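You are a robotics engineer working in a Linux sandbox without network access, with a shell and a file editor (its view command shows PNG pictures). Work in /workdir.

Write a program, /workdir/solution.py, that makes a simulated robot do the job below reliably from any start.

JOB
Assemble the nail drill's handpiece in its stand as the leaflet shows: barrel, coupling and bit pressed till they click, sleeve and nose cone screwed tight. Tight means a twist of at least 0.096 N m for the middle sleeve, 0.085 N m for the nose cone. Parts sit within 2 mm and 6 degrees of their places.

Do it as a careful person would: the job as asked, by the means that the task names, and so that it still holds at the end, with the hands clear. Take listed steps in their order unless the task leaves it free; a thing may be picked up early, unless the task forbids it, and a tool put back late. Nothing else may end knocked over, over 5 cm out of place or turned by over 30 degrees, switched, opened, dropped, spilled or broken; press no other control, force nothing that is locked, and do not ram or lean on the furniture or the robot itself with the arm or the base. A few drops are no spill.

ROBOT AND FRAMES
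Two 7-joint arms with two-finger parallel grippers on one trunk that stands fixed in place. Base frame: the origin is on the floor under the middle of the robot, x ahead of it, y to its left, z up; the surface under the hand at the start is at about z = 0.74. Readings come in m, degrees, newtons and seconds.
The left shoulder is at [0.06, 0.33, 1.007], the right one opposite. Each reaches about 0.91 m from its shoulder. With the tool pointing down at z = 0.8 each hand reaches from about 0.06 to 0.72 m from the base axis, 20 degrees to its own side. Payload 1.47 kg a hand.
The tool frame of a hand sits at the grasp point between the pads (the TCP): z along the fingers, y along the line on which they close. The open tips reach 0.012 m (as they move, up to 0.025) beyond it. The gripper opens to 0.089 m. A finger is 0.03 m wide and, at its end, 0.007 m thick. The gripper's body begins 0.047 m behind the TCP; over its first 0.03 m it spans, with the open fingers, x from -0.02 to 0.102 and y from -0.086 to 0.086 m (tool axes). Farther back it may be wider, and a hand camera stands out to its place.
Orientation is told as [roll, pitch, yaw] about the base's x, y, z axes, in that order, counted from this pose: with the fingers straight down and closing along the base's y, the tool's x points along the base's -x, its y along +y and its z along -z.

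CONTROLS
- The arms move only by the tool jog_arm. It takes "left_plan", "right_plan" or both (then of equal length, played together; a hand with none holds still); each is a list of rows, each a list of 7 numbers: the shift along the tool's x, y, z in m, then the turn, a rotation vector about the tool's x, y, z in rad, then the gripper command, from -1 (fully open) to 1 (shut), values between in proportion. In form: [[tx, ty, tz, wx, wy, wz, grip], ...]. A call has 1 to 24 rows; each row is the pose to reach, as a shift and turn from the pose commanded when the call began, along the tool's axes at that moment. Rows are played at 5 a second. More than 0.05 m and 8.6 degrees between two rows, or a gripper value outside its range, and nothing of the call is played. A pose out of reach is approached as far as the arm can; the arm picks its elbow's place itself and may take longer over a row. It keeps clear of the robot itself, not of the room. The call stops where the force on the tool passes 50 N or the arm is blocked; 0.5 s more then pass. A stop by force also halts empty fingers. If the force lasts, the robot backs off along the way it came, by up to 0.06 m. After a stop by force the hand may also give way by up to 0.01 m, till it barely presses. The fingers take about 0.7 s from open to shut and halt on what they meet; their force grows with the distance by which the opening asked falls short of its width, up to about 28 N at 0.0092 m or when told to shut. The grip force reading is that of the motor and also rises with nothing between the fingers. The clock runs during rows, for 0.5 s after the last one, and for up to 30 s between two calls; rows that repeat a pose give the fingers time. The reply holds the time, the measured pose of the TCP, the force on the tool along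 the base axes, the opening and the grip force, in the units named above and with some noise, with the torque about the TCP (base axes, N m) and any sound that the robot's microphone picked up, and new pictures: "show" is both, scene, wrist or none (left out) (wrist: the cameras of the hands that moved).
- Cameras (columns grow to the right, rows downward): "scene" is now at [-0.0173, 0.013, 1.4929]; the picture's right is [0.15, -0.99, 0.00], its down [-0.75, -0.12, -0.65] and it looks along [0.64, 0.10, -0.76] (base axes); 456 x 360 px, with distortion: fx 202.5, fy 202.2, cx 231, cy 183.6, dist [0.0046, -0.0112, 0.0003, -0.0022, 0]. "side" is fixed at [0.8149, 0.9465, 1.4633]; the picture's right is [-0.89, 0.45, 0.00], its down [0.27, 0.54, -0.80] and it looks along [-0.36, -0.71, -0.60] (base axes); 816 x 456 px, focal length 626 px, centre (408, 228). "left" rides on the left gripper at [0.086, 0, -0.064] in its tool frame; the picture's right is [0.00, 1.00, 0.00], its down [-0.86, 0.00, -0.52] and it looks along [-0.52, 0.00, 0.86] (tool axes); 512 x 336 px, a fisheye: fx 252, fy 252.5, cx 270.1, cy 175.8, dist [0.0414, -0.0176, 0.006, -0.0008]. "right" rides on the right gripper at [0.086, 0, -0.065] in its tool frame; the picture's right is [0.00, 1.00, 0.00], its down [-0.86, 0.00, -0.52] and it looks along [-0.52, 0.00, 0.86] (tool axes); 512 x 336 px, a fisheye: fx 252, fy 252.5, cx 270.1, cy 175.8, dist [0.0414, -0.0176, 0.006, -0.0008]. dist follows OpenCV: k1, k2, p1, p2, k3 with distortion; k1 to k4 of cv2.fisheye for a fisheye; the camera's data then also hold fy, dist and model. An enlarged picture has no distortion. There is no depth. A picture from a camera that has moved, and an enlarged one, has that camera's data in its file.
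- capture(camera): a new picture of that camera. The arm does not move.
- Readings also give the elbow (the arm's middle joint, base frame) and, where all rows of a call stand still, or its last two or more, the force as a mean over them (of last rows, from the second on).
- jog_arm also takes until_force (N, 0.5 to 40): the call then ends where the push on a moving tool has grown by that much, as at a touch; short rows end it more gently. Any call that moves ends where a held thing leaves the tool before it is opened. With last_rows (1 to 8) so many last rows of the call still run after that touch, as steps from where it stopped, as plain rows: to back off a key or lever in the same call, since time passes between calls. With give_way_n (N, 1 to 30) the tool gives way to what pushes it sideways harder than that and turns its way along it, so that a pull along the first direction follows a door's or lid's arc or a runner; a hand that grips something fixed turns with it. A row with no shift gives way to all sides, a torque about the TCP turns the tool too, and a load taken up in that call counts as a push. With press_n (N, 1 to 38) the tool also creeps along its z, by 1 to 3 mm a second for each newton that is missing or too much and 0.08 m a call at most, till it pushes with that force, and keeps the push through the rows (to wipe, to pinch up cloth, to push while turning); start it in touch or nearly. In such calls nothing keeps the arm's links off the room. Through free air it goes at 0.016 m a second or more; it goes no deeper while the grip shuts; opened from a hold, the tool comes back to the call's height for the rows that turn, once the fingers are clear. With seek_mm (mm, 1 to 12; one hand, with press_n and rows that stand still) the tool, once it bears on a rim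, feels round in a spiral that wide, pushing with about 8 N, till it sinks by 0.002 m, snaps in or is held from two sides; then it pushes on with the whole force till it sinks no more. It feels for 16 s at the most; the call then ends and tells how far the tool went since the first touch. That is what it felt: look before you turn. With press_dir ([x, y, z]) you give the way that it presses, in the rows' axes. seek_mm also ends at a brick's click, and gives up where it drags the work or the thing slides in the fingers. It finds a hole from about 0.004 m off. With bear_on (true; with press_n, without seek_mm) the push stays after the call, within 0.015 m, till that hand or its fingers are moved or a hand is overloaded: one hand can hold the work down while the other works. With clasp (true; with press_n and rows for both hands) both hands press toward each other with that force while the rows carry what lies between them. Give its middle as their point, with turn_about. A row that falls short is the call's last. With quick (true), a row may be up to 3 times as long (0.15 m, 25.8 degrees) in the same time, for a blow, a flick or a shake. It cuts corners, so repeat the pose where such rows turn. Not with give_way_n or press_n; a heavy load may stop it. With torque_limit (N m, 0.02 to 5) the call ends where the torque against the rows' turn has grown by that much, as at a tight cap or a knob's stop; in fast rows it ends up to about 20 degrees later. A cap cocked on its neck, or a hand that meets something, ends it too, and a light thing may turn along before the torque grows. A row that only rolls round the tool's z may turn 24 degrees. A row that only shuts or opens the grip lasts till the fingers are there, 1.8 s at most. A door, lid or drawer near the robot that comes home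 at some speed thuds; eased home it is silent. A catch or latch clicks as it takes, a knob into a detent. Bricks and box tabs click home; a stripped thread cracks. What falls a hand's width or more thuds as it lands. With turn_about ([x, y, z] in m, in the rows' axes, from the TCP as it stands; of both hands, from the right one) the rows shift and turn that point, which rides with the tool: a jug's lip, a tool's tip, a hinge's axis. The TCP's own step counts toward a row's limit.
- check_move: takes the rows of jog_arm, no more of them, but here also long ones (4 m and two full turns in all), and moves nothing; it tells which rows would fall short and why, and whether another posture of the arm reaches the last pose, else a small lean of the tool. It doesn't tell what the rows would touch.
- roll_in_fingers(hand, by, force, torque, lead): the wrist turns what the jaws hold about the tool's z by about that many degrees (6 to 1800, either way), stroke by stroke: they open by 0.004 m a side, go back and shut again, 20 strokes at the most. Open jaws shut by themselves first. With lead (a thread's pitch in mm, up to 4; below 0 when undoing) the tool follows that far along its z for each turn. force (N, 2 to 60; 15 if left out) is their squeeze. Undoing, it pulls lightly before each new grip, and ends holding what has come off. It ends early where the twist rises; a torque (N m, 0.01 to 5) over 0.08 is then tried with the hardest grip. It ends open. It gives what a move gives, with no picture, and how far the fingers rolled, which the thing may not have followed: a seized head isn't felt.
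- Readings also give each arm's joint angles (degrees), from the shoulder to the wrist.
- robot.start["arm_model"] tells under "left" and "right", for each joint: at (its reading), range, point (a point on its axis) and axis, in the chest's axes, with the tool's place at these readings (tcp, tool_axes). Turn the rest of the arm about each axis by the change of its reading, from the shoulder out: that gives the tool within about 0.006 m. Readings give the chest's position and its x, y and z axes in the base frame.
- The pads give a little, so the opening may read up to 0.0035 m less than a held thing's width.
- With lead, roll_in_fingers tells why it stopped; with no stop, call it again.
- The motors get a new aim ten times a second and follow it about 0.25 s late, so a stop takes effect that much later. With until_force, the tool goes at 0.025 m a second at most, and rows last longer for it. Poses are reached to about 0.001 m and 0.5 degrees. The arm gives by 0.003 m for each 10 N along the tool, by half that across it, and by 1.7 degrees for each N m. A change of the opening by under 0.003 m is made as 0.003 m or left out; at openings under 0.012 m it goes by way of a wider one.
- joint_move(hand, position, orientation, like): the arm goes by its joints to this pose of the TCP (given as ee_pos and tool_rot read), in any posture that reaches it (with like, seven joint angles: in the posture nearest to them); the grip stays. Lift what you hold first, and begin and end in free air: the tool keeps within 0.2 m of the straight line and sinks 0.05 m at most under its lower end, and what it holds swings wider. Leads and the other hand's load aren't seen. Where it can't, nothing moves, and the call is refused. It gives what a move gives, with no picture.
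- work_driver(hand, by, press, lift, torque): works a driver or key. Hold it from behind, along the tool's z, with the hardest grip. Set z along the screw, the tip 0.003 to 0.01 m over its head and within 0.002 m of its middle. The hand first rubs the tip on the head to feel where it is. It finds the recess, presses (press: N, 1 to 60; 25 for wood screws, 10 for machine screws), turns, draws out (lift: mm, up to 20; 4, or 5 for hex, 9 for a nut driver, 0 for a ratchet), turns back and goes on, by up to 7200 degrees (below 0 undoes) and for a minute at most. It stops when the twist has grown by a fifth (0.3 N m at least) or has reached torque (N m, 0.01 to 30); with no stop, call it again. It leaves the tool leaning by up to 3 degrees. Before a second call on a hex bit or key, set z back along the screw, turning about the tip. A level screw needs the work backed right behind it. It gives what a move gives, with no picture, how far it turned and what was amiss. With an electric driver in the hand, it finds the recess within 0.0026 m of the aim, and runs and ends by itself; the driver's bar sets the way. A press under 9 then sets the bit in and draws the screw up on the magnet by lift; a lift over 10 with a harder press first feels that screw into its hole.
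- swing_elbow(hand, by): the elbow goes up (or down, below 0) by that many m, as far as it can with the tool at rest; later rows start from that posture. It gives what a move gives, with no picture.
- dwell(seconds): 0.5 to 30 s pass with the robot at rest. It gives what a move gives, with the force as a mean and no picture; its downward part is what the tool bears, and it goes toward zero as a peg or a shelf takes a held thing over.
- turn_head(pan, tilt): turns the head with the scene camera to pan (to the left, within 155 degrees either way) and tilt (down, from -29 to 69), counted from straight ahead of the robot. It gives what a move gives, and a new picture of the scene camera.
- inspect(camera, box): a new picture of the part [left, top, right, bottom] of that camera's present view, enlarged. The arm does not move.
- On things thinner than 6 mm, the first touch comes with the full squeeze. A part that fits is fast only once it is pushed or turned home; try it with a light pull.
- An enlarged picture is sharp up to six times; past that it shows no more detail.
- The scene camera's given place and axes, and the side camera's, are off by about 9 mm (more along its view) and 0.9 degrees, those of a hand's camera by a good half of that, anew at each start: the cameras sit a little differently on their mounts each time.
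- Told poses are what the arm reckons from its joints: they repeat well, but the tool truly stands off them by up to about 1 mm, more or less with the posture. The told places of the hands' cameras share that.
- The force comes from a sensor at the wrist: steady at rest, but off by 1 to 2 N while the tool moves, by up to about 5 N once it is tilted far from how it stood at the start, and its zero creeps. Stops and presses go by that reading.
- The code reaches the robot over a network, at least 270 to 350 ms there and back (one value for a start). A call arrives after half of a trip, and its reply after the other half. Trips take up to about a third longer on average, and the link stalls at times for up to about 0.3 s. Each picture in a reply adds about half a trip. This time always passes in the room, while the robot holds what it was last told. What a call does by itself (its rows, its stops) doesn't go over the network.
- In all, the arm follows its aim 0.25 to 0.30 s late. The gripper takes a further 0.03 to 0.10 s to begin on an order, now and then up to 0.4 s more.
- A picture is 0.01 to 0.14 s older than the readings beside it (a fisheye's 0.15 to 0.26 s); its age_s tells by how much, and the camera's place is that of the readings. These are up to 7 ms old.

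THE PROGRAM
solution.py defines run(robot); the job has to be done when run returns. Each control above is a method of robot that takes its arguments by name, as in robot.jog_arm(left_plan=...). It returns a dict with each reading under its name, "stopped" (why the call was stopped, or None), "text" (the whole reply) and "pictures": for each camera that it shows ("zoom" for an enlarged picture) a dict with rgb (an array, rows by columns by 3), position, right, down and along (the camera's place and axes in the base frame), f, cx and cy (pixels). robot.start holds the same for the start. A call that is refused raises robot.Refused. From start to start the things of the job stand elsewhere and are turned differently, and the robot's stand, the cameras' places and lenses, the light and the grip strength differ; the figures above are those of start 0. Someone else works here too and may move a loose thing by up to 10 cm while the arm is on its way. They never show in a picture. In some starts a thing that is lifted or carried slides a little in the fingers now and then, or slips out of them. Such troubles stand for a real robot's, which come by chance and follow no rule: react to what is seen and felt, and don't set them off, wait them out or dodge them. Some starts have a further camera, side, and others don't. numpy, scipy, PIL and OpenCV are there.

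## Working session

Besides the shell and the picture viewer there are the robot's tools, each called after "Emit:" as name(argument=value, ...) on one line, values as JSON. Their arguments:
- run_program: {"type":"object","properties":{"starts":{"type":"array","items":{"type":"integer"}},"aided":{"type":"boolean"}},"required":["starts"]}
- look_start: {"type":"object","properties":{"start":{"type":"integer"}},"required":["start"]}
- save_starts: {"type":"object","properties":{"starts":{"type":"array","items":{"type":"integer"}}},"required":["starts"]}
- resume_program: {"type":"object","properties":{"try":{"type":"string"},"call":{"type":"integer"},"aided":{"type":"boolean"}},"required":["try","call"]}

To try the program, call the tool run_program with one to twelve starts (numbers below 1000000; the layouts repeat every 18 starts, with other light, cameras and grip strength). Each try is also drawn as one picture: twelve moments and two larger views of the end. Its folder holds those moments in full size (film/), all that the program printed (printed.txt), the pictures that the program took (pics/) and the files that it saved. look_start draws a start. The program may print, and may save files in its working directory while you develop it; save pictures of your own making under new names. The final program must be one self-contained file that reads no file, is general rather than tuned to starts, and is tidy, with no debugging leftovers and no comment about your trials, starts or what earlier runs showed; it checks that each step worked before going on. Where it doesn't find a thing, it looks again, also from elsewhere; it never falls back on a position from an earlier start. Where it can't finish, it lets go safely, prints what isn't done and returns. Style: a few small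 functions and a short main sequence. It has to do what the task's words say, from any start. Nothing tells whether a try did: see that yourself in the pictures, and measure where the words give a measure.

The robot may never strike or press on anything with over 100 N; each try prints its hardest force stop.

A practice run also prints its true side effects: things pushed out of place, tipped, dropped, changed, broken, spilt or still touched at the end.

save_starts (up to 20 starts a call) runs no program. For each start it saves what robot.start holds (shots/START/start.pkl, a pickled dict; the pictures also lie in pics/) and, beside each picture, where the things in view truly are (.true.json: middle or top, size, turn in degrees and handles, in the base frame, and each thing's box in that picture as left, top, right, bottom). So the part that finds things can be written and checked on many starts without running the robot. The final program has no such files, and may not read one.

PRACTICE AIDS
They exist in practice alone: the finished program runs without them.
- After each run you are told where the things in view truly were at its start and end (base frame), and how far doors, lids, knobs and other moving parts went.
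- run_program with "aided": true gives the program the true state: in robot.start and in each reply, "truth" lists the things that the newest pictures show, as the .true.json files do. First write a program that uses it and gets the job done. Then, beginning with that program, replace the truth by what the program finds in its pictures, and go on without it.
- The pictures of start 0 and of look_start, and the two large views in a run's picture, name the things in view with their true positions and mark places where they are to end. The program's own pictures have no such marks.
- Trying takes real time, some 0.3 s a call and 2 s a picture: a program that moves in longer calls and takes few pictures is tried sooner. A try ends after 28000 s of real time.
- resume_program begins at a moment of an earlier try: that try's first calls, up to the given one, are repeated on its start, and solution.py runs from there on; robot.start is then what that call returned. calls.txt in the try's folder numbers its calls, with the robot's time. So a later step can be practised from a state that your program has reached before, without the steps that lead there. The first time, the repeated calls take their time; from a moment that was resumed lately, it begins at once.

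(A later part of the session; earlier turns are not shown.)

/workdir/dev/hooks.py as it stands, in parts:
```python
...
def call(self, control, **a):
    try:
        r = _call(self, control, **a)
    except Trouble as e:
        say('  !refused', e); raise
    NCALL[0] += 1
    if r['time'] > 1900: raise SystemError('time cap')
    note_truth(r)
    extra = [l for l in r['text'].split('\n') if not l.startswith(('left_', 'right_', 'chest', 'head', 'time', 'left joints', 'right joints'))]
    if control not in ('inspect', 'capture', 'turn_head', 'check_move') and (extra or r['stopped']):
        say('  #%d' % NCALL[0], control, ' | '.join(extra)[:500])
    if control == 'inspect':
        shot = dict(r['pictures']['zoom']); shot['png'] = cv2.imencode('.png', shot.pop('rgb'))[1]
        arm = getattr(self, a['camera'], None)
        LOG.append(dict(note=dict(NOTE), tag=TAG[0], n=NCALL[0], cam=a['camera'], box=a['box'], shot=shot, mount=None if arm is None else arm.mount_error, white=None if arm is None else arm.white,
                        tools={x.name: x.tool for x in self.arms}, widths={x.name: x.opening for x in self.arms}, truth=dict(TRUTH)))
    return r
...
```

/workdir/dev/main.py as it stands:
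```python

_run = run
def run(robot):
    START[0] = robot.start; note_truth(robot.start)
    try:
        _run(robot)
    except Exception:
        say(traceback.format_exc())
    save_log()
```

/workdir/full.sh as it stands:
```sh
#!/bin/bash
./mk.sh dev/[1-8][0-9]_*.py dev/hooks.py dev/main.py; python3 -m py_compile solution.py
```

```bash
cd /workdir && cat dev/60_grasp.py dev/70_handling.py
```

```text
# ---------------------------------------------------------------- grasps

def grasps(part, slants):
    """Ways to take a part between the pads: tool poses in the part's frame, the kind of each (its slant to the
    part's axis and the camera's side), and a cost that is low for a long hold well inside the pads."""
    found, tip = [], fingertip(2 * part.radius)
    heights = np.arange(*part.grip, 0.25 * MM)
    for kind, (slant, roll) in enumerate(itertools.product(slants, (0, 180))):
        axes = turn([0, 1, 0], 180 - slant) @ turn(UP, roll)
        step = np.clip(part.length / 16, 0.7 * MM, 3 * MM)
        for height, depth in grid(np.arange(part.grip[0] - 9 * MM, part.grip[1] + 11 * MM, step), [2.5, 4, 6, 9, 13] if slant else [0]):
            tool = pose([0, 0, height]) @ axes @ pose([0, 0, depth * MM - tip])
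            x, _, z = apply(inverse(tool), np.outer(heights, UP)).T
            inside = np.minimum.reduce([15 * MM - abs(x), tip - z, z - tip + 36 * MM, (tip - z + 12.6 * MM - abs(x)) / 1.41])
            hold = 0.25 * MM * (inside > 0.7 * MM).sum()
            if hold >= min(7 * MM, 0.4 * (part.grip[1] - part.grip[0])) and inside.max() > 2.4 * MM:
                hidden = max(0.0, 8 * MM - heights[inside > 0].min())
                cost = 8 * MM / min(hold, 22 * MM) + 2 * MM / min(inside.max(), 7 * MM) + 90 * hidden + slant / 150
                found.append((tool, kind, cost))
    return [np.array(column) for column in zip(*found)]


def hand_room(tools, opening, solids, near):
    """The clearance of the fingers at many tool poses near one point, and that of the rest of the hand, less a margin."""
    close = [solid for solid in solids if solid.distance(near) < 0.11]
    fingers = finger_balls(opening)
    return np.minimum(clearance(close, apply(tools, fingers[:, :3]), fingers[:, 3]),
                      clearance(solids, apply(tools, HAND_BALLS[:, :3]), HAND_BALLS[:, 3]) - 6 * MM)


def spins(where, azimuths):
    """The same body of revolution, turned about its axis."""
    return np.array([where @ turn(UP, azimuth) for azimuth in azimuths])


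def plan_grasp(arm, bench, part, docks, slack, slants, dock_cost=None):
    """The cheapest grasp that suits both where the part lies and one of the docks, the poses in which it may be put
    down. Gives the cost, the tool's pose and posture for picking, and the opening to come with."""
    where, solids, width = bench.loose[part], bench.solids(without=part), part.width
    relations, kinds, costs = grasps(part, slants)
    room = hand_room(pose(slack * UP) @ docks[0] @ relations, width + 3 * MM, solids, docks[0][:3, 3])
    costs = costs + np.where(room > 0.7 * MM, 1.5 * MM / np.clip(room, 0.7 * MM, 4 * MM), np.inf)
    options = []
    for kind in np.unique(kinds[np.isfinite(costs)]):
        usable = np.flatnonzero((kinds == kind) & np.isfinite(costs))
        goals = docks @ relations[usable[costs[usable].argmin()]]
        strain = arm.chain.postures(goals, solids)[1] + (dock_cost(arm, goals) if dock_cost else 0)
        docking = strain[hand_room(goals, width, solids, docks[0][:3, 3]) > -slack].min(initial=np.inf)
        for spin in spins(along(where[:3, 3], where[:3, 2], UP + [0.01, 0, 0]), range(0, 360, 10)) if docking < np.inf else []:
            tools = spin @ relations[usable]
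            if tools[0, 2, 2] < -0.25:
                rooms = np.array([hand_room(tools, width + 2 * gap, solids, where[:3, 3]) for gap in (2 * MM, 4.5 * MM)])
                totals = np.where(rooms > 0.8 * MM, costs[usable] + 3 * MM / np.clip(rooms, 0.8 * MM, 4 * MM) + [[0.8], [0]], np.inf)
                wide, best = np.unravel_index(totals.argmin(), totals.shape)
                options.append((totals.min() + 0.5 * docking, tools[best], width + (4 * MM, 9 * MM)[wide]))
    options = [option for option in options if option[0] < np.inf]
    if not options:
        return np.inf, None, None, None
    totals, tools, openings = (np.array(column) for column in zip(*options))
    joints, strain = arm.chain.postures(tools, solids)
    totals += 0.5 * strain + 0.3 * RANDOM.random(len(totals))
    for best in np.argsort(totals)[:np.isfinite(totals).sum()]:
        way = tools[best] @ np.array([pose([0, 0, -back]) for back in (0.005, 0.012, 0.025, 0.04, 0.06)])
        if hand_room(way, openings[best], solids, where[:3, 3]).min() > 0.5 * MM:
            return totals[best], tools[best], joints[best], openings[best]
    return np.inf, None, None, None


def sprawl(arm, tools):
    """A cost for tool poses over the stack that is low where the hand leaves the other one a view across it."""
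    wanted = heading(180 - arm.side * 50)
    return 4 * (tools[:, :3, 1] @ wanted) ** 2 + 1 - (tools[:, :3, :3] @ [0.3, 0, -1]) @ wanted


def docks_at(place):
    return spins(pose(place), range(0, 360, 15))


def free_spot(bench, part):
    """A clear place on the table in front of the board that both hands reach."""
    spots = apply(bench.board, grid(np.arange(-0.22, -0.149, 0.02), np.arange(-0.2, 0.21, 0.02), [0.02]))
    others = [solid for other, where in bench.loose.items() if other is not part for solid in other.solids(where)]
    costs = norm(spots[:, :2] - [0.45, 0], axis=1) - 5 * np.minimum(clearance(others, spots[:, None], 0), 0.09)
    return np.r_[spots[costs.argmin(), :2], bench.table]


def lying_docks(bench, part, rolls):
    """Poses of a part that lies on a free spot with its top toward the robot."""
    poses = [resting(part, axis, free_spot(bench, part)) for axis in map(heading, (180, 150, 210, 120, 240))]
    return np.array([along(where[:3, 3], where[:3, 2], -UP) @ turn(UP, roll) for roll in rolls for where in poses])


def plan_pick(rig, bench, part):
    """The arm and the grasp for taking a part to the stack or, where none suits both ends of that way, for laying it
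    on a free spot. Gives the docks on that spot too, or None."""
    lying = lying_docks(bench, part, (0, -25, 25))
    routes = [(0, None, (docks_at(bench.on_axis(part.seat)), part.slack, (0, 15, 30, 45, 60, 70, 80, 90), sprawl)),
              (6, lying, (lying, 0, (45, 60, 75, 90, 105, 120, 135)))]
    best = (np.inf,)
    for extra, docks, terms in routes:
        for arm in rig.arms if best[0] > extra + 3 else []:
            cost, *grasp = plan_grasp(arm, bench, part, *terms)
            say('  plan', arm.name, extra, cost)
            if cost + extra < best[0]:
                best = (cost + extra, arm, grasp, docks)
    if best[0] == np.inf:
        bench.lose(part, part.middle(bench.loose[part]))
        raise Trouble(f"no way was found to take the {part.name}")
    return best[1:]


# ---------------------------------------------------------------- picking and carrying

def take_hold(arm, part, where):
    """Notes how a part sits in the hand: the pads have centred it."""
    held = inverse(arm.tool) @ where
    middle, axis = part.middle(held) * [1, 0, 1], unit(held[:3, 2] * [1, 0, 1])
    arm.held = along(middle - axis * part.length / 2, axis, UP + [1e-3, 0, 0])
    arm.load = np.array([[*apply(arm.held, [0, 0, z]), r] for r, z0, z1 in part.bands
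                         for z in np.linspace(min(z0 + r / 2, z1), max(z1 - r / 2, z0), 4)])
    arm.source = arm.tool @ arm.held


def pick(arm, bench, part, tool, joints, opening):
    """Takes a part up, after a last look at whether it is still there."""
    TAG[0] = 'pick ' + part.name
    where, above = bench.loose[part], tool @ pose([0, 0, -0.06])
    park(arm.other, bench)
    arm.travel(above, arm.chain.solve(above[None], joints[None])[0][0], bench.solids())
    arm.jog(opening=opening)
    blinds = hand_solids(arm.tool, arm.opening) + bench.solids(without=part)
    view = arm.picture(part.middle(where), part.length + 0.03)
    seen, score = fit(part, where, [view], 0.0015, 1.5, 0.0003, blinds)
    say('  last look', score, (part.middle(seen) - part.middle(where)) * 1e3, angle(seen[:3, 2], where[:3, 2]))
    DEBUG([view], [(part, seen)], blinds)
    bench.lose(part, part.middle(where))
    if score < 0.25:
        raise Trouble(f"the {part.name} is not where it was")
    tool = seen @ inverse(where) @ tool
    blocked = arm.jog(tool @ pose([0, 0, -0.025]), pace=0.005, until_force=8)["stopped"]
    blocked = blocked or arm.jog(tool, pace=0.003, until_force=6)["stopped"]
    say('  at grasp', (inverse(tool) @ arm.tool)[:3, 3] * 1e3, arm.reading('contact_force'), blocked)
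    if norm((arm.tool - tool)[:3, 3]) < 3.5 * MM:
        arm.jog(opening=0, hold=1)
    say('  closed', arm.opening, arm.reading('finger_force'), arm.reading('contact_force'))
    if not -3.5 * MM < arm.opening - part.width < 2 * MM:
        arm.jog(opening=opening)
        arm.jog(above, pace=0.01)
        raise Trouble(f"the fingers missed the {part.name}")
    take_hold(arm, part, seen)
    arm.jog(arm.shifted(0.025 * UP), pace=0.004)
    arm.jog(arm.shifted(0.04 * UP), pace=0.015)
    say('  lifted', arm.opening, arm.reading('contact_force'))


def let_go(arm, part):
    """Opens the fingers a little and draws the hand away."""
    arm.held, arm.load = None, np.zeros((0, 4))
    arm.jog(opening=part.width + 8 * MM, hold=1)
    arm.jog(pose(0.05 * UP) @ arm.tool @ pose([0, 0, -0.015]), pace=0.012)


def put_down(arm, bench, part, docks):
    """Sets the held part down in the easiest of several poses, sooner in the first ones."""
    goals = docks @ inverse(arm.held)
    low = hand_room(goals, part.width, bench.solids(), docks[0][:3, 3]) < -MM
    park(arm.other, bench)
    costs = 3 * goals[:, 2, 2] + 50 * low + np.linspace(0, 4, len(docks))
    goal = goals[arm.reach(pose(0.04 * UP) @ goals, bench.solids(), costs, room=0.005)]
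    arm.jog(pose(-2 * MM * UP) @ goal, pace=0.002, until_force=5)
    say('  put down', (arm.tool - goal)[:3, 3] * 1e3, arm.reading('contact_force'))
    bench.lose(part, part.middle(arm.tool @ arm.held))
    let_go(arm, part)


def fetch(rig, bench, part):
    """Takes a part up in a grasp that suits the stack, by way of the table if need be, and gives the arm that has it."""
    for _ in range(3):
        if part not in bench.loose:
            search(rig, bench, [part])
        if part not in bench.loose:
            break
        arm, grasp, docks = plan_pick(rig, bench, part)
        say('  grasp', arm.name, grasp[2], (inverse(bench.loose[part]) @ grasp[0])[:3, 2:].T.round(3), 'direct' if docks is None else 'staged')
        pick(arm, bench, part, *grasp)
        if docks is None:
            return arm
        put_down(arm, bench, part, docks)
    raise Trouble(f"the {part.name} could not be fetched")


def free_hands(rig, bench, part):
    """Puts a part that is still held down, or notes where it slipped out."""
    for arm in rig.arms:
        if arm.held is not None and arm.opening > 1.2 * MM:
            standing = docks_at(free_spot(bench, part)) if part.length < 8 * part.radius else []
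            with contextlib.suppress(Trouble):
                arm.jog(arm.shifted(0.03 * UP))
                put_down(arm, bench, part, np.array([*standing, *lying_docks(bench, part, range(0, 360, 30)), arm.source]))
        if arm.held is not None and arm.opening < 1.2 * MM:
            bench.lose(part, part.middle(arm.tool @ arm.held))
            arm.held, arm.load = None, np.zeros((0, 4))
```

```bash
cd /workdir && cat dev/80_assembly.py
```

```text
# ---------------------------------------------------------------- work at the stack

def upright_at(arm, place):
    """The tool's pose that stands the held part upright on a place, with the least turn."""
    return along(place, UP, (arm.tool @ arm.held)[:3, 0]) @ inverse(arm.held)


def foot_height(arm, bench):
    return (arm.tool @ arm.held - bench.stand)[2, 3]


def watch(arm, bench, part):
    """Points a hand's camera at the top of the stack from its own side and low down, at a wide angle to where it was,
    and so that the other hand hides little of a part that it holds."""
    target, holder = bench.on_axis(bench.top()), arm.other
    offsets = grid(range(-10, 111, 10), (-2, 6, 16))
    directions = np.array([heading(180 - arm.side * azimuth, elevation) for azimuth, elevation in offsets])
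    costs = 9 * (directions @ unit((arm.tool @ arm.CAMERA)[:3, 3] - target)) ** 2 + abs(offsets[:, 1] - 6) / 20
    if holder.held is not None:
        hand = hand_solids(holder.tool, holder.opening)
        shown = np.sqrt([1 + len(part.outline(holder.tool @ holder.held, target + 0.22 * way, hand)[0]) for way in directions])
        costs += 6 * (1 - shown / shown.max())
    aim(arm, bench, target, directions, 0.22, costs + 0.5 * RANDOM.random(len(costs)))


def side_view(arm, bench, part, where):
    """A picture of a part on or over the stack. Its camera is shifted till the mouth of the part's host, which may lean
    a little, shows where it is reckoned to be."""
    host = part.host
    low, high = min(bench.fitted[host] + host.length - 0.03, part.entry), (where - bench.stand)[2, 3] + part.length + 0.01
    view = arm.picture(bench.on_axis((low + high) / 2), high - low)
    upright, (right, down, ahead) = pose(bench.on_axis(bench.fitted[host])), view.camera[:3, :3].T
    mouth = apply(upright, [0, 0, host.length])
    blinds = hand_solids(arm.other.tool, arm.other.opening) + bench.stack(without=host) + part.solids(where)
    spreads = [[[*shift * right, 0, 0, 0], [*MM * down, 0, 0, 0], [0, 0, 0, *ahead * (0.005 if host is STAND else 0.02)]]
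               for shift in (2 * MM, 5 * MM)]
    seen, score = max((align(lambda at, eye: host.outline(at, eye, blinds), upright, mouth, [view], spread, rounds=18)
                       for spread in spreads), key=last)
    say('    register', host.name, score, (apply(seen, [0, 0, host.length]) - mouth) * 1e3, angle(seen[:3, 2], UP), 'from', round(azimuth_of(-ahead)), round(90 - angle(-ahead, UP)))
    if score < 0.18:
        DEBUG([view], [(part, where), (host, upright)], blinds)
        raise Trouble(f"the {host.name} is not where it was")
    view.camera = pose(mouth - apply(seen, [0, 0, host.length])) @ view.camera
    return view


def observe(arm, bench, part):
    """Measures, in two pictures from the other hand, how the held part hangs over its host, and tells by how much that
    differs from what was reckoned. It may have slid between the pads."""
    where, views = arm.tool @ arm.held, []
    NOTE.update(where=where, part=part.name, arm=arm.name, stand=bench.stand)
    for _ in range(2):
        if views or not arm.other.sees(where[:3, 3]):
            watch(arm.other, bench, part)
        views.append(side_view(arm.other, bench, part, where))
    blinds, (x, y, z) = hand_solids(arm.tool, arm.opening) + bench.stack(), arm.tool[:3, :3].T
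    spreads = [[[*slide * x, 0, 0, 0], [*1.5 * MM * y, 0, 0, 0], [*slide * z, 0, 0, 0], [0, 0, 0, *20 * slide * y],
                [0, 0, 0, *0.015 * unit(np.cross(y, where[:3, 2]))]] for slide in (1.2 * MM, 2 * MM, 4 * MM, 4 * MM)]
    results = [align(lambda at, eye: part.outline(at, eye, blinds), where, part.middle(where), views, spread, rounds=18) for spread in spreads]
    seen, score = max(results, key=last)
    say('  held', (seen - where)[:3, 3] * 1e3, 'tilt', angle(seen[:3, 2], UP), 'score', [round(r[1], 2) for r in results], 'off', (seen - bench.stand)[:2, 3] * 1e3)
    DEBUG(views, [(part, seen), (part.host, pose(bench.on_axis(bench.fitted[part.host])))], blinds)
    if score < 0.18:
        return np.inf
    arm.held = inverse(arm.tool) @ seen
    return norm(apply(seen, [[0, 0, 0], [0, 0, 0.03]]) - apply(where, [[0, 0, 0], [0, 0, 0.03]]), axis=1).max()


def lower(arm, bench, part):
    """Lines the held part up over the stack and lowers it till it bears; tells whether it has gone in."""
    for _ in range(3):
        change = observe(arm, bench, part)
        arm.jog(upright_at(arm, bench.on_axis(bench.top() + 7 * MM)), pace=0.004)
        if change < 4 * MM:
            break
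    else:
        raise Trouble(f"the {part.name} was not made out in the fingers")
    arm.jog(upright_at(arm, bench.on_axis(bench.top() + 2.5 * MM)), pace=0.0016)
    say('  poised', (arm.tool @ arm.held - bench.stand)[:3, 3] * 1e3, arm.reading('contact_force'))
    arm.jog(upright_at(arm, bench.on_axis(part.seat - 2.5 * MM)), pace=0.0016, until_force=7)
    say('  lowered to', (arm.tool @ arm.held - bench.stand)[:3, 3] * 1e3, arm.reading('contact_force')); tell_truth(part)
    return foot_height(arm, bench) < part.entry


def insert(arm, bench, part):
    """Brings the held part over the stack, puts it into its host and lets go; tells whether it clicked."""
    TAG[0] = 'insert ' + part.name
    goals = docks_at(bench.on_axis(bench.top() + 0.014)) @ inverse(arm.held)
    seated = pose((part.seat - bench.top() - 0.014) * UP) @ goals
    cramped = hand_room(pose(part.slack * UP) @ seated, part.width, bench.solids(), bench.on_axis(0.1)) < -MM
    far = arm.chain.postures(seated, bench.solids())[1] == np.inf
    arm.reach(goals, bench.solids(), sprawl(arm, goals) + 9 * cramped + 9 * far, room=MM)
    clicks = arm.rig.clicks
    for _ in range(6):
        if lower(arm, bench, part):
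            break
        arm.jog(arm.shifted((bench.top() + 8 * MM - foot_height(arm, bench)) * UP), pace=0.005)
    else:
        raise Trouble(f"the {part.name} does not go in")
    if part.clicks and arm.rig.clicks == clicks:
        arm.jog(arm.shifted((part.seat - 7 * MM - foot_height(arm, bench)) * UP), pace=0.0012, until_force=14)
        say('  pushed to', foot_height(arm, bench) * 1e3, arm.reading('contact_force'))
    bench.fitted[part] = max(part.seat, foot_height(arm, bench))
    let_go(arm, part)
    return arm.rig.clicks > clicks


def measure(arm, bench, part):
    """Finds from the side how far a part that was put on the stack stands over its seat."""
    TAG[0] = 'measure ' + part.name
    for attempt in range(3):
        if attempt or not arm.sees(bench.on_axis(bench.top())):
            watch(arm, bench, part)
        view = side_view(arm, bench, part, pose(bench.on_axis(bench.fitted[part])))
        blinds = hand_solids(arm.other.tool, arm.other.opening) + bench.stack(without=part)
        where, score = max((fit(part, pose(bench.on_axis(height)), [view], 0.0006, 1.5, 0.002, blinds, rounds=18)
                            for height in (part.seat, part.seat + 4 * MM, bench.fitted[part])), key=last)
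        say('  measured', (where - bench.stand)[:3, 3] * 1e3, 'tilt', angle(where[:3, 2], UP), score); tell_truth(part, STAND)
        DEBUG([view], [(part, where), (part.host, pose(bench.on_axis(bench.fitted[part.host])))], blinds)
        if score > 0.22:
            bench.fitted[part] = (where - bench.stand)[2, 3]
            return bench.fitted[part] - part.seat
    bench.lose(part, bench.on_axis(0))
    raise Trouble(f"the {part.name} is not on the stack")


def over_stack(rig, bench, part, opening):
    """Brings the hand that reaches best straight over the topmost part. Gives its arm, and the tool's pose that has
    the fingertips level with that part's foot."""
    TAG[0] = 'over ' + part.name
    where, rise = pose(bench.on_axis(bench.fitted[part])), bench.top() - bench.fitted[part] + 0.03
    goals = spins(pose((rise + fingertip(opening)) * UP) @ where @ pose(axes=TOOL_DOWN), range(0, 360, 30))
    arm = min(rig.arms, key=lambda each: each.chain.postures(goals, bench.solids())[1].min())
    park(arm.other, bench)
    goal = goals[arm.reach(goals, bench.solids(), room=0.01)]
    arm.jog(opening=max(opening, 0.03))
    views, blinds = [], bench.stack(without=part)
    for spin in (-90 * np.sign(arm.joints[6] * arm.chain.forward(arm.joints[None])[2][0, 6] @ goal[:3, 2]), 0):
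        arm.jog(goal @ turn(UP, spin))
        views.append(arm.picture(part.middle(where), part.length + 0.04))
        views[-1].ignored = views[-1].cover(hand_solids(arm.tool, arm.opening), MM)
    seen, score = fit(part, where, views, 0.0015, 0, 0.001, blinds, rounds=18)
    say('  over', arm.name, (seen - where)[:3, 3] * 1e3, score, np.degrees(arm.joints[6])); DEBUG(views, [(part, seen)], blinds)
    if score < 0.2:
        raise Trouble(f"the {part.name} was not made out from above")
    arm.jog(opening=opening)
    return arm, pose((seen - where)[:3, 3] - rise * UP) @ goal


def press(rig, bench, part):
    """Pushes a part down with a fingertip, harder and harder and giving way to the sides, till it clicks;
    gives the arm and whether it did."""
    arm, goal = over_stack(rig, bench, part, 0.0)
    goal = goal @ pose([0, 3.5 * MM if part is BIT else 0, -part.length])
    clicks, unloaded = rig.clicks, arm.reading("contact_force")
    arm.jog(pose(4 * MM * UP) @ goal, pace=0.008)
    for _ in range(22):
        force = arm.reading("contact_force") - unloaded
        missing = (43 if part.clicks else 18) - force[2]
        say('    press', (arm.tool - goal)[:3, 3] * 1e3, force)
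        if rig.clicks > clicks or missing < 0 or (goal - arm.tool)[2, 3] > bench.fitted[part] - part.seat + 4 * MM:
            break
        step = np.r_[np.clip(0.25 * force[:2], -1, 1) * (force[2] > 3), -np.clip(missing / 4, 1, 3.5)]
        if arm.jog(arm.shifted(MM * step), pace=0.002)["stopped"]:
            break
    arm.jog(pose(0.03 * UP) @ goal, pace=0.01)
    return arm, rig.clicks > clicks


def screw(rig, bench, part, back_first):
    """Turns a part down its thread till the twist is well over what it needs; gives the arm and whether it got there."""
    arm, goal = over_stack(rig, bench, part, part.width + 9 * MM)
    goal = pose(max(part.grip[0] + 1.5 * MM, part.grip[1] - 0.016) * UP) @ goal
    arm.jog(pose(0.012 * UP) @ goal, goal, pace=0.004, until_force=6)
    if back_first:
        rig.call("roll_in_fingers", hand=arm.name, by=-360, force=40, lead=-PITCH)
    for _ in range(3):
        stopped = rig.call("roll_in_fingers", hand=arm.name, by=900, force=20, torque=1.35 * part.tight, lead=PITCH)["stopped"]
        say('    rolled', (arm.tool - goal)[:3, 3] * 1e3, arm.reading('contact_force'))
        if stopped:
            break
    arm.jog(opening=part.width + 8 * MM)
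    arm.jog(arm.shifted((bench.top() - bench.fitted[part] + 0.02) * UP), pace=0.012)
    return arm, "torque" in (stopped or "")


def assemble(rig, bench, part):
    """Puts a part in its place and makes it fast, going over a step again where it did not work."""
    free, fast, efforts = not (part.clicks or part.tight), False, 0
    for attempt in range(10):
        try:
            free_hands(rig, bench, part)
            if attempt % 3 == 2:
                calibrate(nearer(rig, bench.on_axis(0)), bench)
            if part in bench.fitted and efforts >= 3:
                loosen(nearer(rig, bench.on_axis(0)), bench, part)
            if part not in bench.fitted:
                arm = fetch(rig, bench, part)
                fast, efforts = insert(arm, bench, part), 0
                if abs(measure(arm.other, bench, part)) < TOLERANCE and (fast or free):
                    return True
            efforts += 1
            arm, done = screw(rig, bench, part, efforts > 1) if part.tight else press(rig, bench, part)
            fast = done or (fast and part.clicks)
            if abs(measure(arm, bench, part)) < TOLERANCE and (fast or free):
                return True
            raise Trouble(f"the {part.name} is not home")
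        except Trouble as trouble:
            print(f"Trouble: {trouble}.")
            say('TROUBLE', trouble); tell_truth(part)
    free_hands(rig, bench, part)
    return False


def run(robot):
    rig, bench, undone = Rig(robot), Bench(), list(LEAFLET_ORDER)
    try:
        get_bearings(rig, bench)
        search(rig, bench, undone)
        checkpoint('searched', rig, bench)
        while undone and assemble(rig, bench, undone[0]):
            bench.fitted[undone[0]] = undone[0].seat
            checkpoint('done ' + undone[0].name, rig, bench)
            undone.pop(0)
    except Trouble as trouble:
        print(f"Trouble: {trouble}.")
    for arm in rig.arms:
        with contextlib.suppress(Trouble):
            park(arm, bench)
    print("Not fitted: " + ", ".join(part.name for part in undone) if undone else "The handpiece is assembled.")
```

```bash
cd /workdir && sed -i "s/if r\['time'\] > 1900/if r.get('time', 0) > 1900/" dev/hooks.py && ./full.sh && grep -n "time cap" solution.py && python3 -m pyflakes solution.py 2>/dev/null | head
```

```text
1423:    if r.get('time', 0) > 1900: raise SystemError('time cap')
```

Emit:
run_program(starts=[0,2,4,5], aided=true)

```text
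start 0: the program ran to its end; ended at 1279 s after 496 calls; force stops 0; side effects: none; picture: runs/018_start0/film.png
truly, at the start (base frame, m): handpiece stand middle [0.652, 0.15, 0.772], turned -90.0 degrees; drill motor middle [0.617, 0.354, 0.783], turned -39.0 degrees; ball bearing middle [0.692, 0.05, 0.76], turned -90.0 degrees; chuck spindle middle [0.692, -0.015, 0.777], turned -90.0 degrees; lock ring middle [0.735, -0.118, 0.758], turned -78.0 degrees; handpiece barrel middle [0.698, 0.413, 0.762], turned -119.0 degrees; shaft coupling middle [0.735, 0.124, 0.755], turned -99.0 degrees; middle sleeve middle [0.749, 0.228, 0.761], turned -5.0 degrees; nose cone middle [0.699, -0.158, 0.752], turned 168.0 degrees; carbide barrel bit middle [0.606, -0.05, 0.769], turned -90.0 degrees; pink t-shirt middle [0.749, -0.267, 0.784], its own corners (two of the hem, then the upper outer ends) [[0.655, -0.275, 0.743], [0.759, -0.249, 0.742], [0.668, -0.396, 0.752], [0.68, -0.208, 0.741]], the middle of its top edge [0.859, -0.299, 0.745], 12% lying open; handpiece lesson board middle [0.642, 0.15, 0.755], turned -90.0 degrees
truly, at the end (base frame, m): handpiece stand middle [0.652, 0.15, 0.772], turned -90.0 degrees; drill motor middle [0.652, 0.15, 0.813], turned -85.0 degrees; ball bearing middle [0.653, 0.15, 0.886], turned -100.0 degrees; chuck spindle middle [0.653, 0.15, 0.88], turned -117.0 degrees; lock ring middle [0.653, 0.15, 0.868], turned -7.0 degrees; handpiece barrel middle [0.652, 0.15, 0.797], turned 87.0 degrees; shaft coupling middle [0.653, 0.15, 0.848], turned 106.0 degrees; middle sleeve middle [0.653, 0.15, 0.852], turned 98.0 degrees; nose cone middle [0.653, 0.15, 0.892], turned 171.0 degrees; carbide barrel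 bit middle [0.653, 0.15, 0.914], turned -94.0 degrees
The handpiece is assembled.

start 2: the program ran to its end; ended at 1902 s after 785 calls; force stops 0; side effects: none; picture: runs/018_start2/film.png
truly, at the start (base frame, m): handpiece stand middle [0.602, 0.0, 0.772], turned -90.0 degrees; drill motor middle [0.619, 0.225, 0.783], turned -112.0 degrees; ball bearing middle [0.642, -0.1, 0.76], turned -90.0 degrees; chuck spindle middle [0.642, -0.165, 0.777], turned -90.0 degrees; lock ring middle [0.508, -0.165, 0.758], turned 18.0 degrees; handpiece barrel middle [0.631, 0.323, 0.753], turned -16.0 degrees; shaft coupling middle [0.705, 0.022, 0.749], turned 15.0 degrees; middle sleeve middle [0.71, 0.077, 0.753], turned 11.0 degrees; nose cone middle [0.51, -0.017, 0.763], turned 140.0 degrees; handpiece lesson board middle [0.592, 0.0, 0.755], turned -90.0 degrees
truly, at the end (base frame, m): handpiece stand middle [0.602, 0.0, 0.772], turned -90.0 degrees; drill motor middle [0.601, 0.0, 0.814], turned -169.0 degrees; ball bearing middle [0.642, -0.1, 0.76], turned -90.0 degrees; chuck spindle middle [0.642, -0.165, 0.777], turned -90.0 degrees; lock ring middle [0.508, -0.165, 0.758], turned 18.0 degrees; handpiece barrel middle [0.602, 0.0, 0.797], turned 128.0 degrees; shaft coupling middle [0.705, 0.022, 0.749], turned 15.0 degrees; middle sleeve middle [0.709, 0.077, 0.753], turned 8.0 degrees; nose cone middle [0.51, -0.017, 0.763], turned 140.0 degrees; carbide barrel bit middle [0.556, -0.2, 0.769], turned -90.0 degrees; handpiece lesson board middle [0.592, 0.0, 0.755], turned -90.0 degrees; leaflet middle [0.84, 0.092, 0.873], turned -90.0 degrees; pink t-shirt middle [0.699, -0.417, 0.784], its own corners (two of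 the hem, then the upper outer ends) [[0.605, -0.425, 0.743], [0.709, -0.399, 0.742], [0.618, -0.546, 0.752], [0.63, -0.358, 0.741]], the middle of its top edge [0.809, -0.449, 0.745], 12% lying open
truly, parts that move: red desk lamp lower arm turns from -35 (shut) to 35 (open) degrees: 0 at the start, 0 to 0 on the way, 0 at the end; red desk lamp swivel turns from -150 (shut) to 150 (open) degrees: -0 at the start, -0 to -0 on the way, -0 at the end
Trouble: the coupling could not be fetched.
Trouble: the coupling could not be fetched.
Trouble: the coupling could not be fetched.

start 4: the program ran to its end; ended at 1901 s after 802 calls; force stops 0; side effects: none; picture: runs/018_start4/film.png
truly, at the start (base frame, m): handpiece stand middle [0.63, -0.005, 0.772], turned -14.0 degrees; drill motor middle [0.673, 0.331, 0.774], turned 31.0 degrees; ball bearing middle [0.642, -0.1, 0.76], turned -90.0 degrees; chuck spindle middle [0.642, -0.165, 0.777], turned -90.0 degrees; lock ring middle [0.62, -0.29, 0.754], turned 91.0 degrees; handpiece barrel middle [0.668, 0.277, 0.762], turned -139.0 degrees; shaft coupling middle [0.706, 0.19, 0.746], turned -162.0 degrees; middle sleeve middle [0.601, 0.224, 0.762], turned 150.0 degrees; nose cone middle [0.505, 0.035, 0.763], turned -122.0 degrees; carbide barrel bit middle [0.556, -0.2, 0.769], turned -90.0 degrees; handpiece lesson board middle [0.592, 0.0, 0.755], turned -90.0 degrees
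truly, at the end (base frame, m): handpiece stand middle [0.63, -0.005, 0.772], turned -14.0 degrees; drill motor middle [0.63, -0.005, 0.814], turned 143.0 degrees; ball bearing middle [0.642, -0.1, 0.76], turned -90.0 degrees; chuck spindle middle [0.642, -0.165, 0.777], turned -90.0 degrees; lock ring middle [0.62, -0.29, 0.754], turned 90.0 degrees; handpiece barrel middle [0.63, -0.005, 0.797], turned 112.0 degrees; shaft coupling middle [0.631, -0.001, 0.849], turned 155.0 degrees; middle sleeve middle [0.601, 0.224, 0.762], turned 150.0 degrees; nose cone middle [0.505, 0.035, 0.763], turned -122.0 degrees; carbide barrel bit middle [0.556, -0.2, 0.769], turned -90.0 degrees; handpiece lesson board middle [0.592, 0.0, 0.755], turned -90.0 degrees; leaflet middle [0.864, -0.055, 0.873], turned -94.0 degrees; pink t-shirt middle [0.699, -0.417, 0.784], its own corners (two of the hem, then the upper outer ends) [[0.605, -0.425, 0.743], [0.709, -0.399, 0.742], [0.618, -0.546, 0.752], [0.63, -0.358, 0.741]], the middle of its top edge [0.809, -0.449, 0.745], 12% lying open
truly, parts that move: red desk lamp lower arm turns from -35 (shut) to 35 (open) degrees: 0 at the start, 0 to 0 on the way, 0 at the end; red desk lamp swivel turns from -150 (shut) to 150 (open) degrees: -0 at the start, -0 to -0 on the way, -0 at the end; television remote next button slides from 0 (shut) to 2 (open) mm: -0 at the start, -0 to -0 on the way, -0 at the end
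Trouble: a part slipped out of the fingers.
Trouble: the coupling is not on the stack.
Trouble: the coupling could not be fetched.
Trouble: the coupling could not be fetched.
Trouble: the coupling could not be fetched.

start 5: the program ran to its end; ended at 997 s after 445 calls; force stops 0; side effects: none; picture: runs/018_start5/film.png
truly, at the start (base frame, m): handpiece stand middle [0.618, 0.033, 0.772], turned 17.0 degrees; drill motor middle [0.548, 0.19, 0.783], turned 145.0 degrees; ball bearing middle [0.643, -0.099, 0.76], turned -89.0 degrees; chuck spindle middle [0.643, -0.164, 0.777], turned -90.0 degrees; lock ring middle [0.639, -0.276, 0.758], turned 98.0 degrees; handpiece barrel middle [0.79, 0.264, 0.753], turned -10.0 degrees; shaft coupling middle [0.588, -0.075, 0.755], turned 174.0 degrees; middle sleeve middle [0.679, 0.172, 0.763], turned -73.0 degrees; nose cone middle [0.572, -0.169, 0.763], turned 165.0 degrees; carbide barrel bit middle [0.559, -0.199, 0.769], turned -89.0 degrees; handpiece lesson board middle [0.592, 0.001, 0.755], turned -90.0 degrees; pink t-shirt middle [0.699, -0.417, 0.784], its own corners (two of the hem, then the upper outer ends) [[0.605, -0.425, 0.743], [0.709, -0.399, 0.742], [0.618, -0.546, 0.752], [0.63, -0.358, 0.741]], the middle of its top edge [0.809, -0.449, 0.745], 12% lying open; leaflet middle [0.849, 0.012, 0.873], turned -90.0 degrees
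truly, at the end (base frame, m): handpiece stand middle [0.618, 0.033, 0.772], turned 17.0 degrees; drill motor middle [0.618, 0.033, 0.813], turned 127.0 degrees; ball bearing middle [0.643, -0.099, 0.76], turned -89.0 degrees; chuck spindle middle [0.643, -0.164, 0.777], turned -90.0 degrees; lock ring middle [0.639, -0.276, 0.758], turned 98.0 degrees; handpiece barrel middle [0.618, 0.033, 0.797], turned 91.0 degrees; shaft coupling middle [0.569, -0.121, 0.755], turned 34.0 degrees; middle sleeve middle [0.679, 0.172, 0.763], turned -73.0 degrees; nose cone middle [0.572, -0.169, 0.763], turned 165.0 degrees; carbide barrel bit middle [0.559, -0.199, 0.769], turned -89.0 degrees; pink t-shirt middle [0.699, -0.417, 0.784], its own corners (two of the hem, then the upper outer ends) [[0.605, -0.425, 0.743], [0.709, -0.399, 0.742], [0.618, -0.546, 0.752], [0.63, -0.358, 0.741]], the middle of its top edge [0.809, -0.449, 0.745], 12% lying open
Trouble: the coupling was not made out from above.
Trouble: the coupling was not made out from above.
Trouble: the coupling was not made out from above.
Trouble: no way was found to take the coupling.
Trouble: no way was found to take the coupling.
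Trouble: no way was found to take the coupling.
Trouble: no way was found to take the coupling.
Trouble: no way was found to take the coupling.
Trouble: no way was found to take the coupling.
Trouble: no way was found to take the coupling.
Not fitted: coupling, middle sleeve, bearing, spindle, lock ring, nose cone, bit
```

```bash
cd /workdir && grep -v "calib\|survey\|register\|    press" runs/018_start0/out.txt | cut -c1-170 | head -150
```

```text
  11   scene 0.3987 0.6847 0.4763
  98   examine right [0.6947, -0.1482, 0.7585] nose cone 0.3049
 111     #48 found nose cone 0.27 alt 0.12 flip 0.12 err 0.7 tilt 107/107 [0.7, -0.158, 0.752] [-0.28, -0.91, -0.31]
 124   examine right [0.7338, -0.1104, 0.7585] lock ring 0.5706
 132     #55 found lock ring 0.43 alt 0.29 flip 0.43 err 0.5 tilt 179/0 [0.735, -0.118, 0.758] [0.0, -0.0, -1.0]
 152   examine left [0.742, 0.115, 0.7585] coupling 0.5845
 166     #67 found coupling 0.50 alt 0.22 flip 0.47 err 0.8 tilt 89/90 [0.734, 0.124, 0.755] [-0.99, 0.14, 0.0]
 183   examine left [0.6174, 0.3555, 0.7585] motor 0.5382
 191     #75 found motor 0.42 alt 0.11 flip 0.33 err 1.6 tilt 0/0 [0.616, 0.355, 0.784] [0.01, -0.0, 1.0]
 206   examine left [0.7197, 0.4038, 0.7585] barrel 0.4252
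 218     #83 found barrel 0.42 alt 0.18 flip 0.15 err 1.3 tilt 89/90 [0.697, 0.414, 0.762] [-0.87, 0.49, 0.0]
 228   examine left [0.7462, 0.2291, 0.7585] middle sleeve 0.4933
 240     #89 found middle sleeve 0.47 alt 0.15 flip 0.18 err 1.6 tilt 75/76 [0.75, 0.229, 0.761] [-0.97, 0.09, 0.24]
 257   examine left [0.6917, 0.0506, 0.7645] bearing 0.4163
 269     #99 found bearing 0.40 alt 0.08 flip 0.32 err 0.5 tilt 0/0 [0.692, 0.05, 0.76] [0.0, 0.0, 1.0]
 290   examine right [0.6918, -0.0144, 0.7645] spindle 0.5253
 302     #108 found spindle 0.50 alt 0.11 flip 0.15 err 1.5 tilt 1/0 [0.692, -0.015, 0.778] [-0.02, 0.01, 1.0]
 313   examine right [0.6068, -0.0495, 0.7645] bit 0.5257
 324     #114 found bit 0.57 alt 0.08 flip 0.14 err 0.7 tilt 3/3 [0.606, -0.05, 0.768] [-0.06, 0.0, 1.0]
 324 == checkpoint 114 searched t 283.9
 325   plan left 0 3.3368
 325   plan right 0 inf
 325   grasp left 0.035 [[-0.309, 0.809, -0.5], [0.006, -0.015, 0.059]] direct
 340   last look 0.5428 [-0.5213, -0.1527, -0.7705] 0.1545
 344   at grasp [0.4359, -0.3273, -0.7865] [-0.1, 0.1, -0.7] None
 346   closed 0.026 28.5 [-0.3, 0.6, -0.5]
 352   lifted 0.026 [-0.2, 0.1, -1.3]
 398   held [0.1995, -0.4737, 0.2423] tilt 0.8659 score [0.53, 0.53, 0.53, 0.53] off [-0.5487, -1.2133]
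 403   poised [-0.3073, 0.0322, 45.4321] [0.1, 0.6, -0.8]
 410   #140 jog_arm stopped in row 13 (left hand): the force on the tool changed by as much as was asked; the commanded pose now lies on the row's line, as far along as t
 410   lowered to [0.9698, -0.5722, 31.895] [0.3, 0.7, -0.4]
 410    truth barrel [0.652, 0.15, 0.814] yaw 88.0 tilt 0 [0.784, 0.844]
 419   #141 jog_arm stopped in row 15 (left hand): the force on the tool changed by as much as was asked; the commanded pose now lies on the row's line, as far along as t
 419   pushed to 24.1943 [0.3, -1.1, -0.2]
 424   measured [0.4594, 0.4603, 24.7918] tilt 2.6004 0.5023
 424    truth barrel [0.653, 0.149, 0.807] yaw 88.0 tilt 2 [0.776, 0.837]
 424    truth stand [0.652, 0.15, 0.772] yaw -90.0 tilt 0 [0.749, 0.795]
 442   over left [0.8378, -0.9392, -0.1649] 0.2891 -12.3
 465   #165 jog_arm heard: snap
 475   measured [0.1169, 0.2672, 15.108] tilt 0.5833 0.5287
 475    truth barrel [0.652, 0.15, 0.797] yaw 88.0 tilt 0 [0.767, 0.827]
 475    truth stand [0.652, 0.15, 0.772] yaw -90.0 tilt 0 [0.749, 0.795]
 475 == checkpoint 170 done barrel t 399.5
 476   plan left 0 3.1662
 477   plan right 0 4.1001
 477   grasp left 0.028 [[0.0, -0.0, -1.0], [0.0, -0.0, 0.074]] direct
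 486   last look 0.6209 [0.0985, -0.0501, -0.6152] 0.1651
 491   at grasp [-0.6149, -0.3736, -0.068] [-0.2, -0.2, 0.4] None
 494   closed 0.0189 28.0 [-0.3, -0.3, 0.5]
 499   lifted 0.0189 [-0.3, -0.7, -0.6]
 527   held [0.7063, -0.9797, 0.3927] tilt 0.6705 score [0.49, 0.48, 0.48, 0.48] off [0.8136, -1.0314]
 531   poised [-0.4886, 0.2364, 77.3364] [-0.3, -0.3, -0.7]
 549   lowered to [0.3746, -0.2063, 27.3507] [-0.1, 0.0, 5.2]
 549    truth motor [0.652, 0.15, 0.814] yaw -84.0 tilt 1 [0.779, 0.848]
 559   measured [-0.0968, -0.4641, 26.7307] tilt 2.5548 0.5063
 559    truth motor [0.652, 0.15, 0.814] yaw -84.0 tilt 1 [0.779, 0.848]
 559    truth stand [0.652, 0.15, 0.772] yaw -90.0 tilt 0 [0.749, 0.795]
 559 == checkpoint 199 done motor t 459.8
 560   plan left 0 5.9175
 561   plan right 0 inf
 561   grasp left 0.021 [[-0.019, 0.985, -0.174], [0.0, -0.022, 0.02]] direct
 572   last look 0.6429 [0.0038, -0.1522, -0.3937] 0.6231
 577   at grasp [0.5272, 0.7403, -0.1527] [-0.4, -0.3, -0.1] None
 580   closed 0.0115 27.9 [-0.6, -0.2, 0.0]
 588   lifted 0.0115 [-0.2, -0.3, -0.4]
 659   held [0.9876, -1.1171, 0.6822] tilt 0.8631 score [0.41, 0.43, 0.43, 0.43] off [1.027, -1.868]
 671   poised [0.1131, -0.0471, 98.8967] [0.1, 1.1, 0.1]
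 680   #226 jog_arm stopped in row 8 (left hand): the force on the tool changed by as much as was asked; the commanded pose now lies on the row's line, as far along as th
 680   lowered to [0.6368, -0.7472, 93.0349] [0.5, 0.8, 0.9]
 680    truth coupling [0.652, 0.15, 0.854] yaw 107.0 tilt 1 [0.845, 0.863]
 690   #227 jog_arm stopped in row 10 (left hand): the force on the tool changed by as much as was asked; the commanded pose now lies on the row's line, as far along as t
 690   pushed to 91.3256 [0.8, 1.2, 1.3]
 695   measured [1.7224, 0.5795, 91.6885] tilt 1.2205 0.4605
 695    truth coupling [0.652, 0.15, 0.853] yaw 107.0 tilt 2 [0.843, 0.862]
 695    truth stand [0.652, 0.15, 0.772] yaw -90.0 tilt 0 [0.749, 0.795]
 713   over left [-0.6206, -0.1023, -1.0838] 0.4547 -11.8
 739   #250 jog_arm heard: snap
 751   measured [-0.3015, -0.853, 86.3241] tilt 1.129 0.5072
 751    truth coupling [0.652, 0.15, 0.848] yaw 107.0 tilt 1 [0.839, 0.857]
 751    truth stand [0.652, 0.15, 0.772] yaw -90.0 tilt 0 [0.749, 0.795]
 751 == checkpoint 255 done coupling t 565.4
 752   plan left 0 2.8866
 753   plan right 0 inf
 753   grasp left 0.036 [[-0.147, 0.853, -0.5], [0.003, -0.018, 0.029]] direct
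 761   last look 0.5513 [-0.6427, -4.0277, -1.3604] 0.4879
 766   at grasp [0.0822, -0.5256, -0.2201] [0.6, 0.0, -0.6] None
 768   closed 0.0269 27.5 [0.5, 0.1, -0.7]
 774   lifted 0.0269 [0.7, 0.3, -1.4]
 812   held [-0.2943, 0.2248, 0.4792] tilt 0.3384 score [0.44, 0.44, 0.44, 0.44] off [0.257, -0.3062]
 817   poised [-0.303, 0.4142, 106.9101] [0.4, 0.6, -1.4]
 832   #281 jog_arm stopped in row 3 (left hand): the force on the tool changed by as much as was asked; the commanded pose now lies on the row's line, as far along as th
 832   lowered to [0.3763, -0.1119, 71.341] [0.9, 0.4, -0.8]
 832    truth middle sleeve [0.653, 0.15, 0.856] yaw 97.0 tilt 0 [0.823, 0.889]
 838   measured [1.6042, 0.4925, 71.308] tilt 0.4176 0.4952
 838    truth middle sleeve [0.652, 0.15, 0.856] yaw 97.0 tilt 0 [0.823, 0.889]
 838    truth stand [0.652, 0.15, 0.772] yaw -90.0 tilt 0 [0.749, 0.795]
 857   over left [0.3081, 0.1574, -0.4025] 0.4293 -11.6
 995   #298 roll_in_fingers fingers rolled: 900.0 | strokes: 7
 995     rolled [-0.93, 0.7002, -1.9201] [0.2, -0.3, -0.9]
1091   #299 roll_in_fingers fingers rolled: 522.0 | strokes: 6 | stopped: the twist at the wrist rose to the torque asked for
1091     rolled [0.37, 0.6002, -3.7201] [0.3, -0.2, -0.9]
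1099   measured [0.1097, -0.0508, 67.1365] tilt 0.4378 0.5338
1099    truth middle sleeve [0.652, 0.15, 0.852] yaw 104.0 tilt 0 [0.819, 0.885]
1099    truth stand [0.652, 0.15, 0.772] yaw -90.0 tilt 0 [0.749, 0.795]
1099 == checkpoint 305 done middle sleeve t 768.9
1100   plan left 0 6.2584
1100   plan right 0 inf
1100   grasp left 0.023 [[0.0, -0.0, -1.0], [0.0, 0.0, 0.028]] direct
1108   last look 0.5641 [0.0709, 0.1439, 0.0113] 0.504
1112   at grasp [-0.1556, -0.4701, 0.2551] [0.0, -0.2, -0.7] None
1114   closed 0.014 27.8 [0.2, 0.0, -0.2]
1120   lifted 0.014 [-0.1, -0.2, -0.8]
1147   held [-0.1064, -1.3426, 0.3358] tilt 2.7662 score [0.34, 0.28, 0.28, 0.28] off [-0.1508, -1.2091]
1151   poised [-0.5403, -0.3845, 135.7153] [-0.1, -0.6, -0.3]
1154   lowered to [0.0597, 0.2155, 129.8153] [-1.2, -0.1, 3.6]
1154    truth bearing [0.652, 0.151, 0.886] yaw -95.0 tilt 0 [0.882, 0.89]
1159   measured [-0.0223, 0.3486, 129.9871] tilt 0.3279 0.4718
1159    truth bearing [0.652, 0.15, 0.886] yaw -95.0 tilt 0 [0.882, 0.89]
1159    truth stand [0.652, 0.15, 0.772] yaw -90.0 tilt 0 [0.749, 0.795]
1159 == checkpoint 331 done bearing t 817.9
1161   plan left 0 2.9644
1162   plan right 0 3.1508
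1162   grasp left 0.02 [[0.128, -0.225, -0.966], [-0.003, 0.005, 0.067]] direct
1172   last look 0.5439 [0.241, 0.2093, -0.1645] 1.7683
1175   at grasp [0.4412, 0.3824, 0.4646] [0.6, -0.2, -0.8] None
1178   closed 0.0103 28.1 [0.5, -0.3, -0.7]
1184   lifted 0.0103 [0.6, 0.0, -1.1]
1210   held [-0.5787, -0.8256, -0.727] tilt 0.5957 score [0.61, 0.61, 0.61, 0.61] off [0.2532, -1.5704]
1213   poised [0.0922, 0.6722, 140.1765] [0.9, -0.3, -1.3]
1225   lowered to [0.3407, 0.2526, 99.7513] [0.5, -0.1, 1.8]
1225    truth spindle [0.653, 0.15, 0.88] yaw -112.0 tilt 0 [0.851, 0.908]
1231   measured [-0.0494, -0.5839, 99.7999] tilt 1.5239 0.5355
1231    truth spindle [0.653, 0.15, 0.88] yaw -112.0 tilt 0 [0.851, 0.908]
1231    truth stand [0.652, 0.15, 0.772] yaw -90.0 tilt 0 [0.749, 0.795]
1231 == checkpoint 358 done spindle t 879.8
1233   plan left 0 3.4706
1235   plan right 0 3.3506
1235   grasp right 0.034 [[0.186, -0.464, -0.866], [-0.002, 0.006, 0.032]] direct
1246   last look 0.7256 [-0.5949, -0.5031, -0.357] 0.2071
1249   at grasp [0.0328, 0.0988, -1.2715] [-0.1, -0.2, 0.3] None
1251   closed 0.0244 28.2 [-0.2, 0.0, 0.3]
1256   lifted 0.0244 [-0.3, 0.0, 0.2]
1282   held [-0.4147, -0.3436, 0.4312] tilt 1.4129 score [0.42, 0.42, 0.42, 0.42] off [0.4814, -1.1052]
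1285   poised [-0.0539, 0.7837, 158.7299] [-0.4, -0.1, 0.1]
1295   lowered to [0.4174, 0.0916, 107.0401] [-1.1, -0.8, 2.9]
1295    truth lock ring [0.653, 0.15, 0.868] yaw -2.0 tilt 1 [0.859, 0.877]
1299   measured [1.8451, -0.7368, 106.2861] tilt 1.0086 0.3848
1299    truth lock ring [0.653, 0.15, 0.868] yaw -1.0 tilt 0 [0.859, 0.877]
1299    truth stand [0.652, 0.15, 0.772] yaw -90.0 tilt 0 [0.749, 0.795]
1299 == checkpoint 388 done lock ring t 945.5
```

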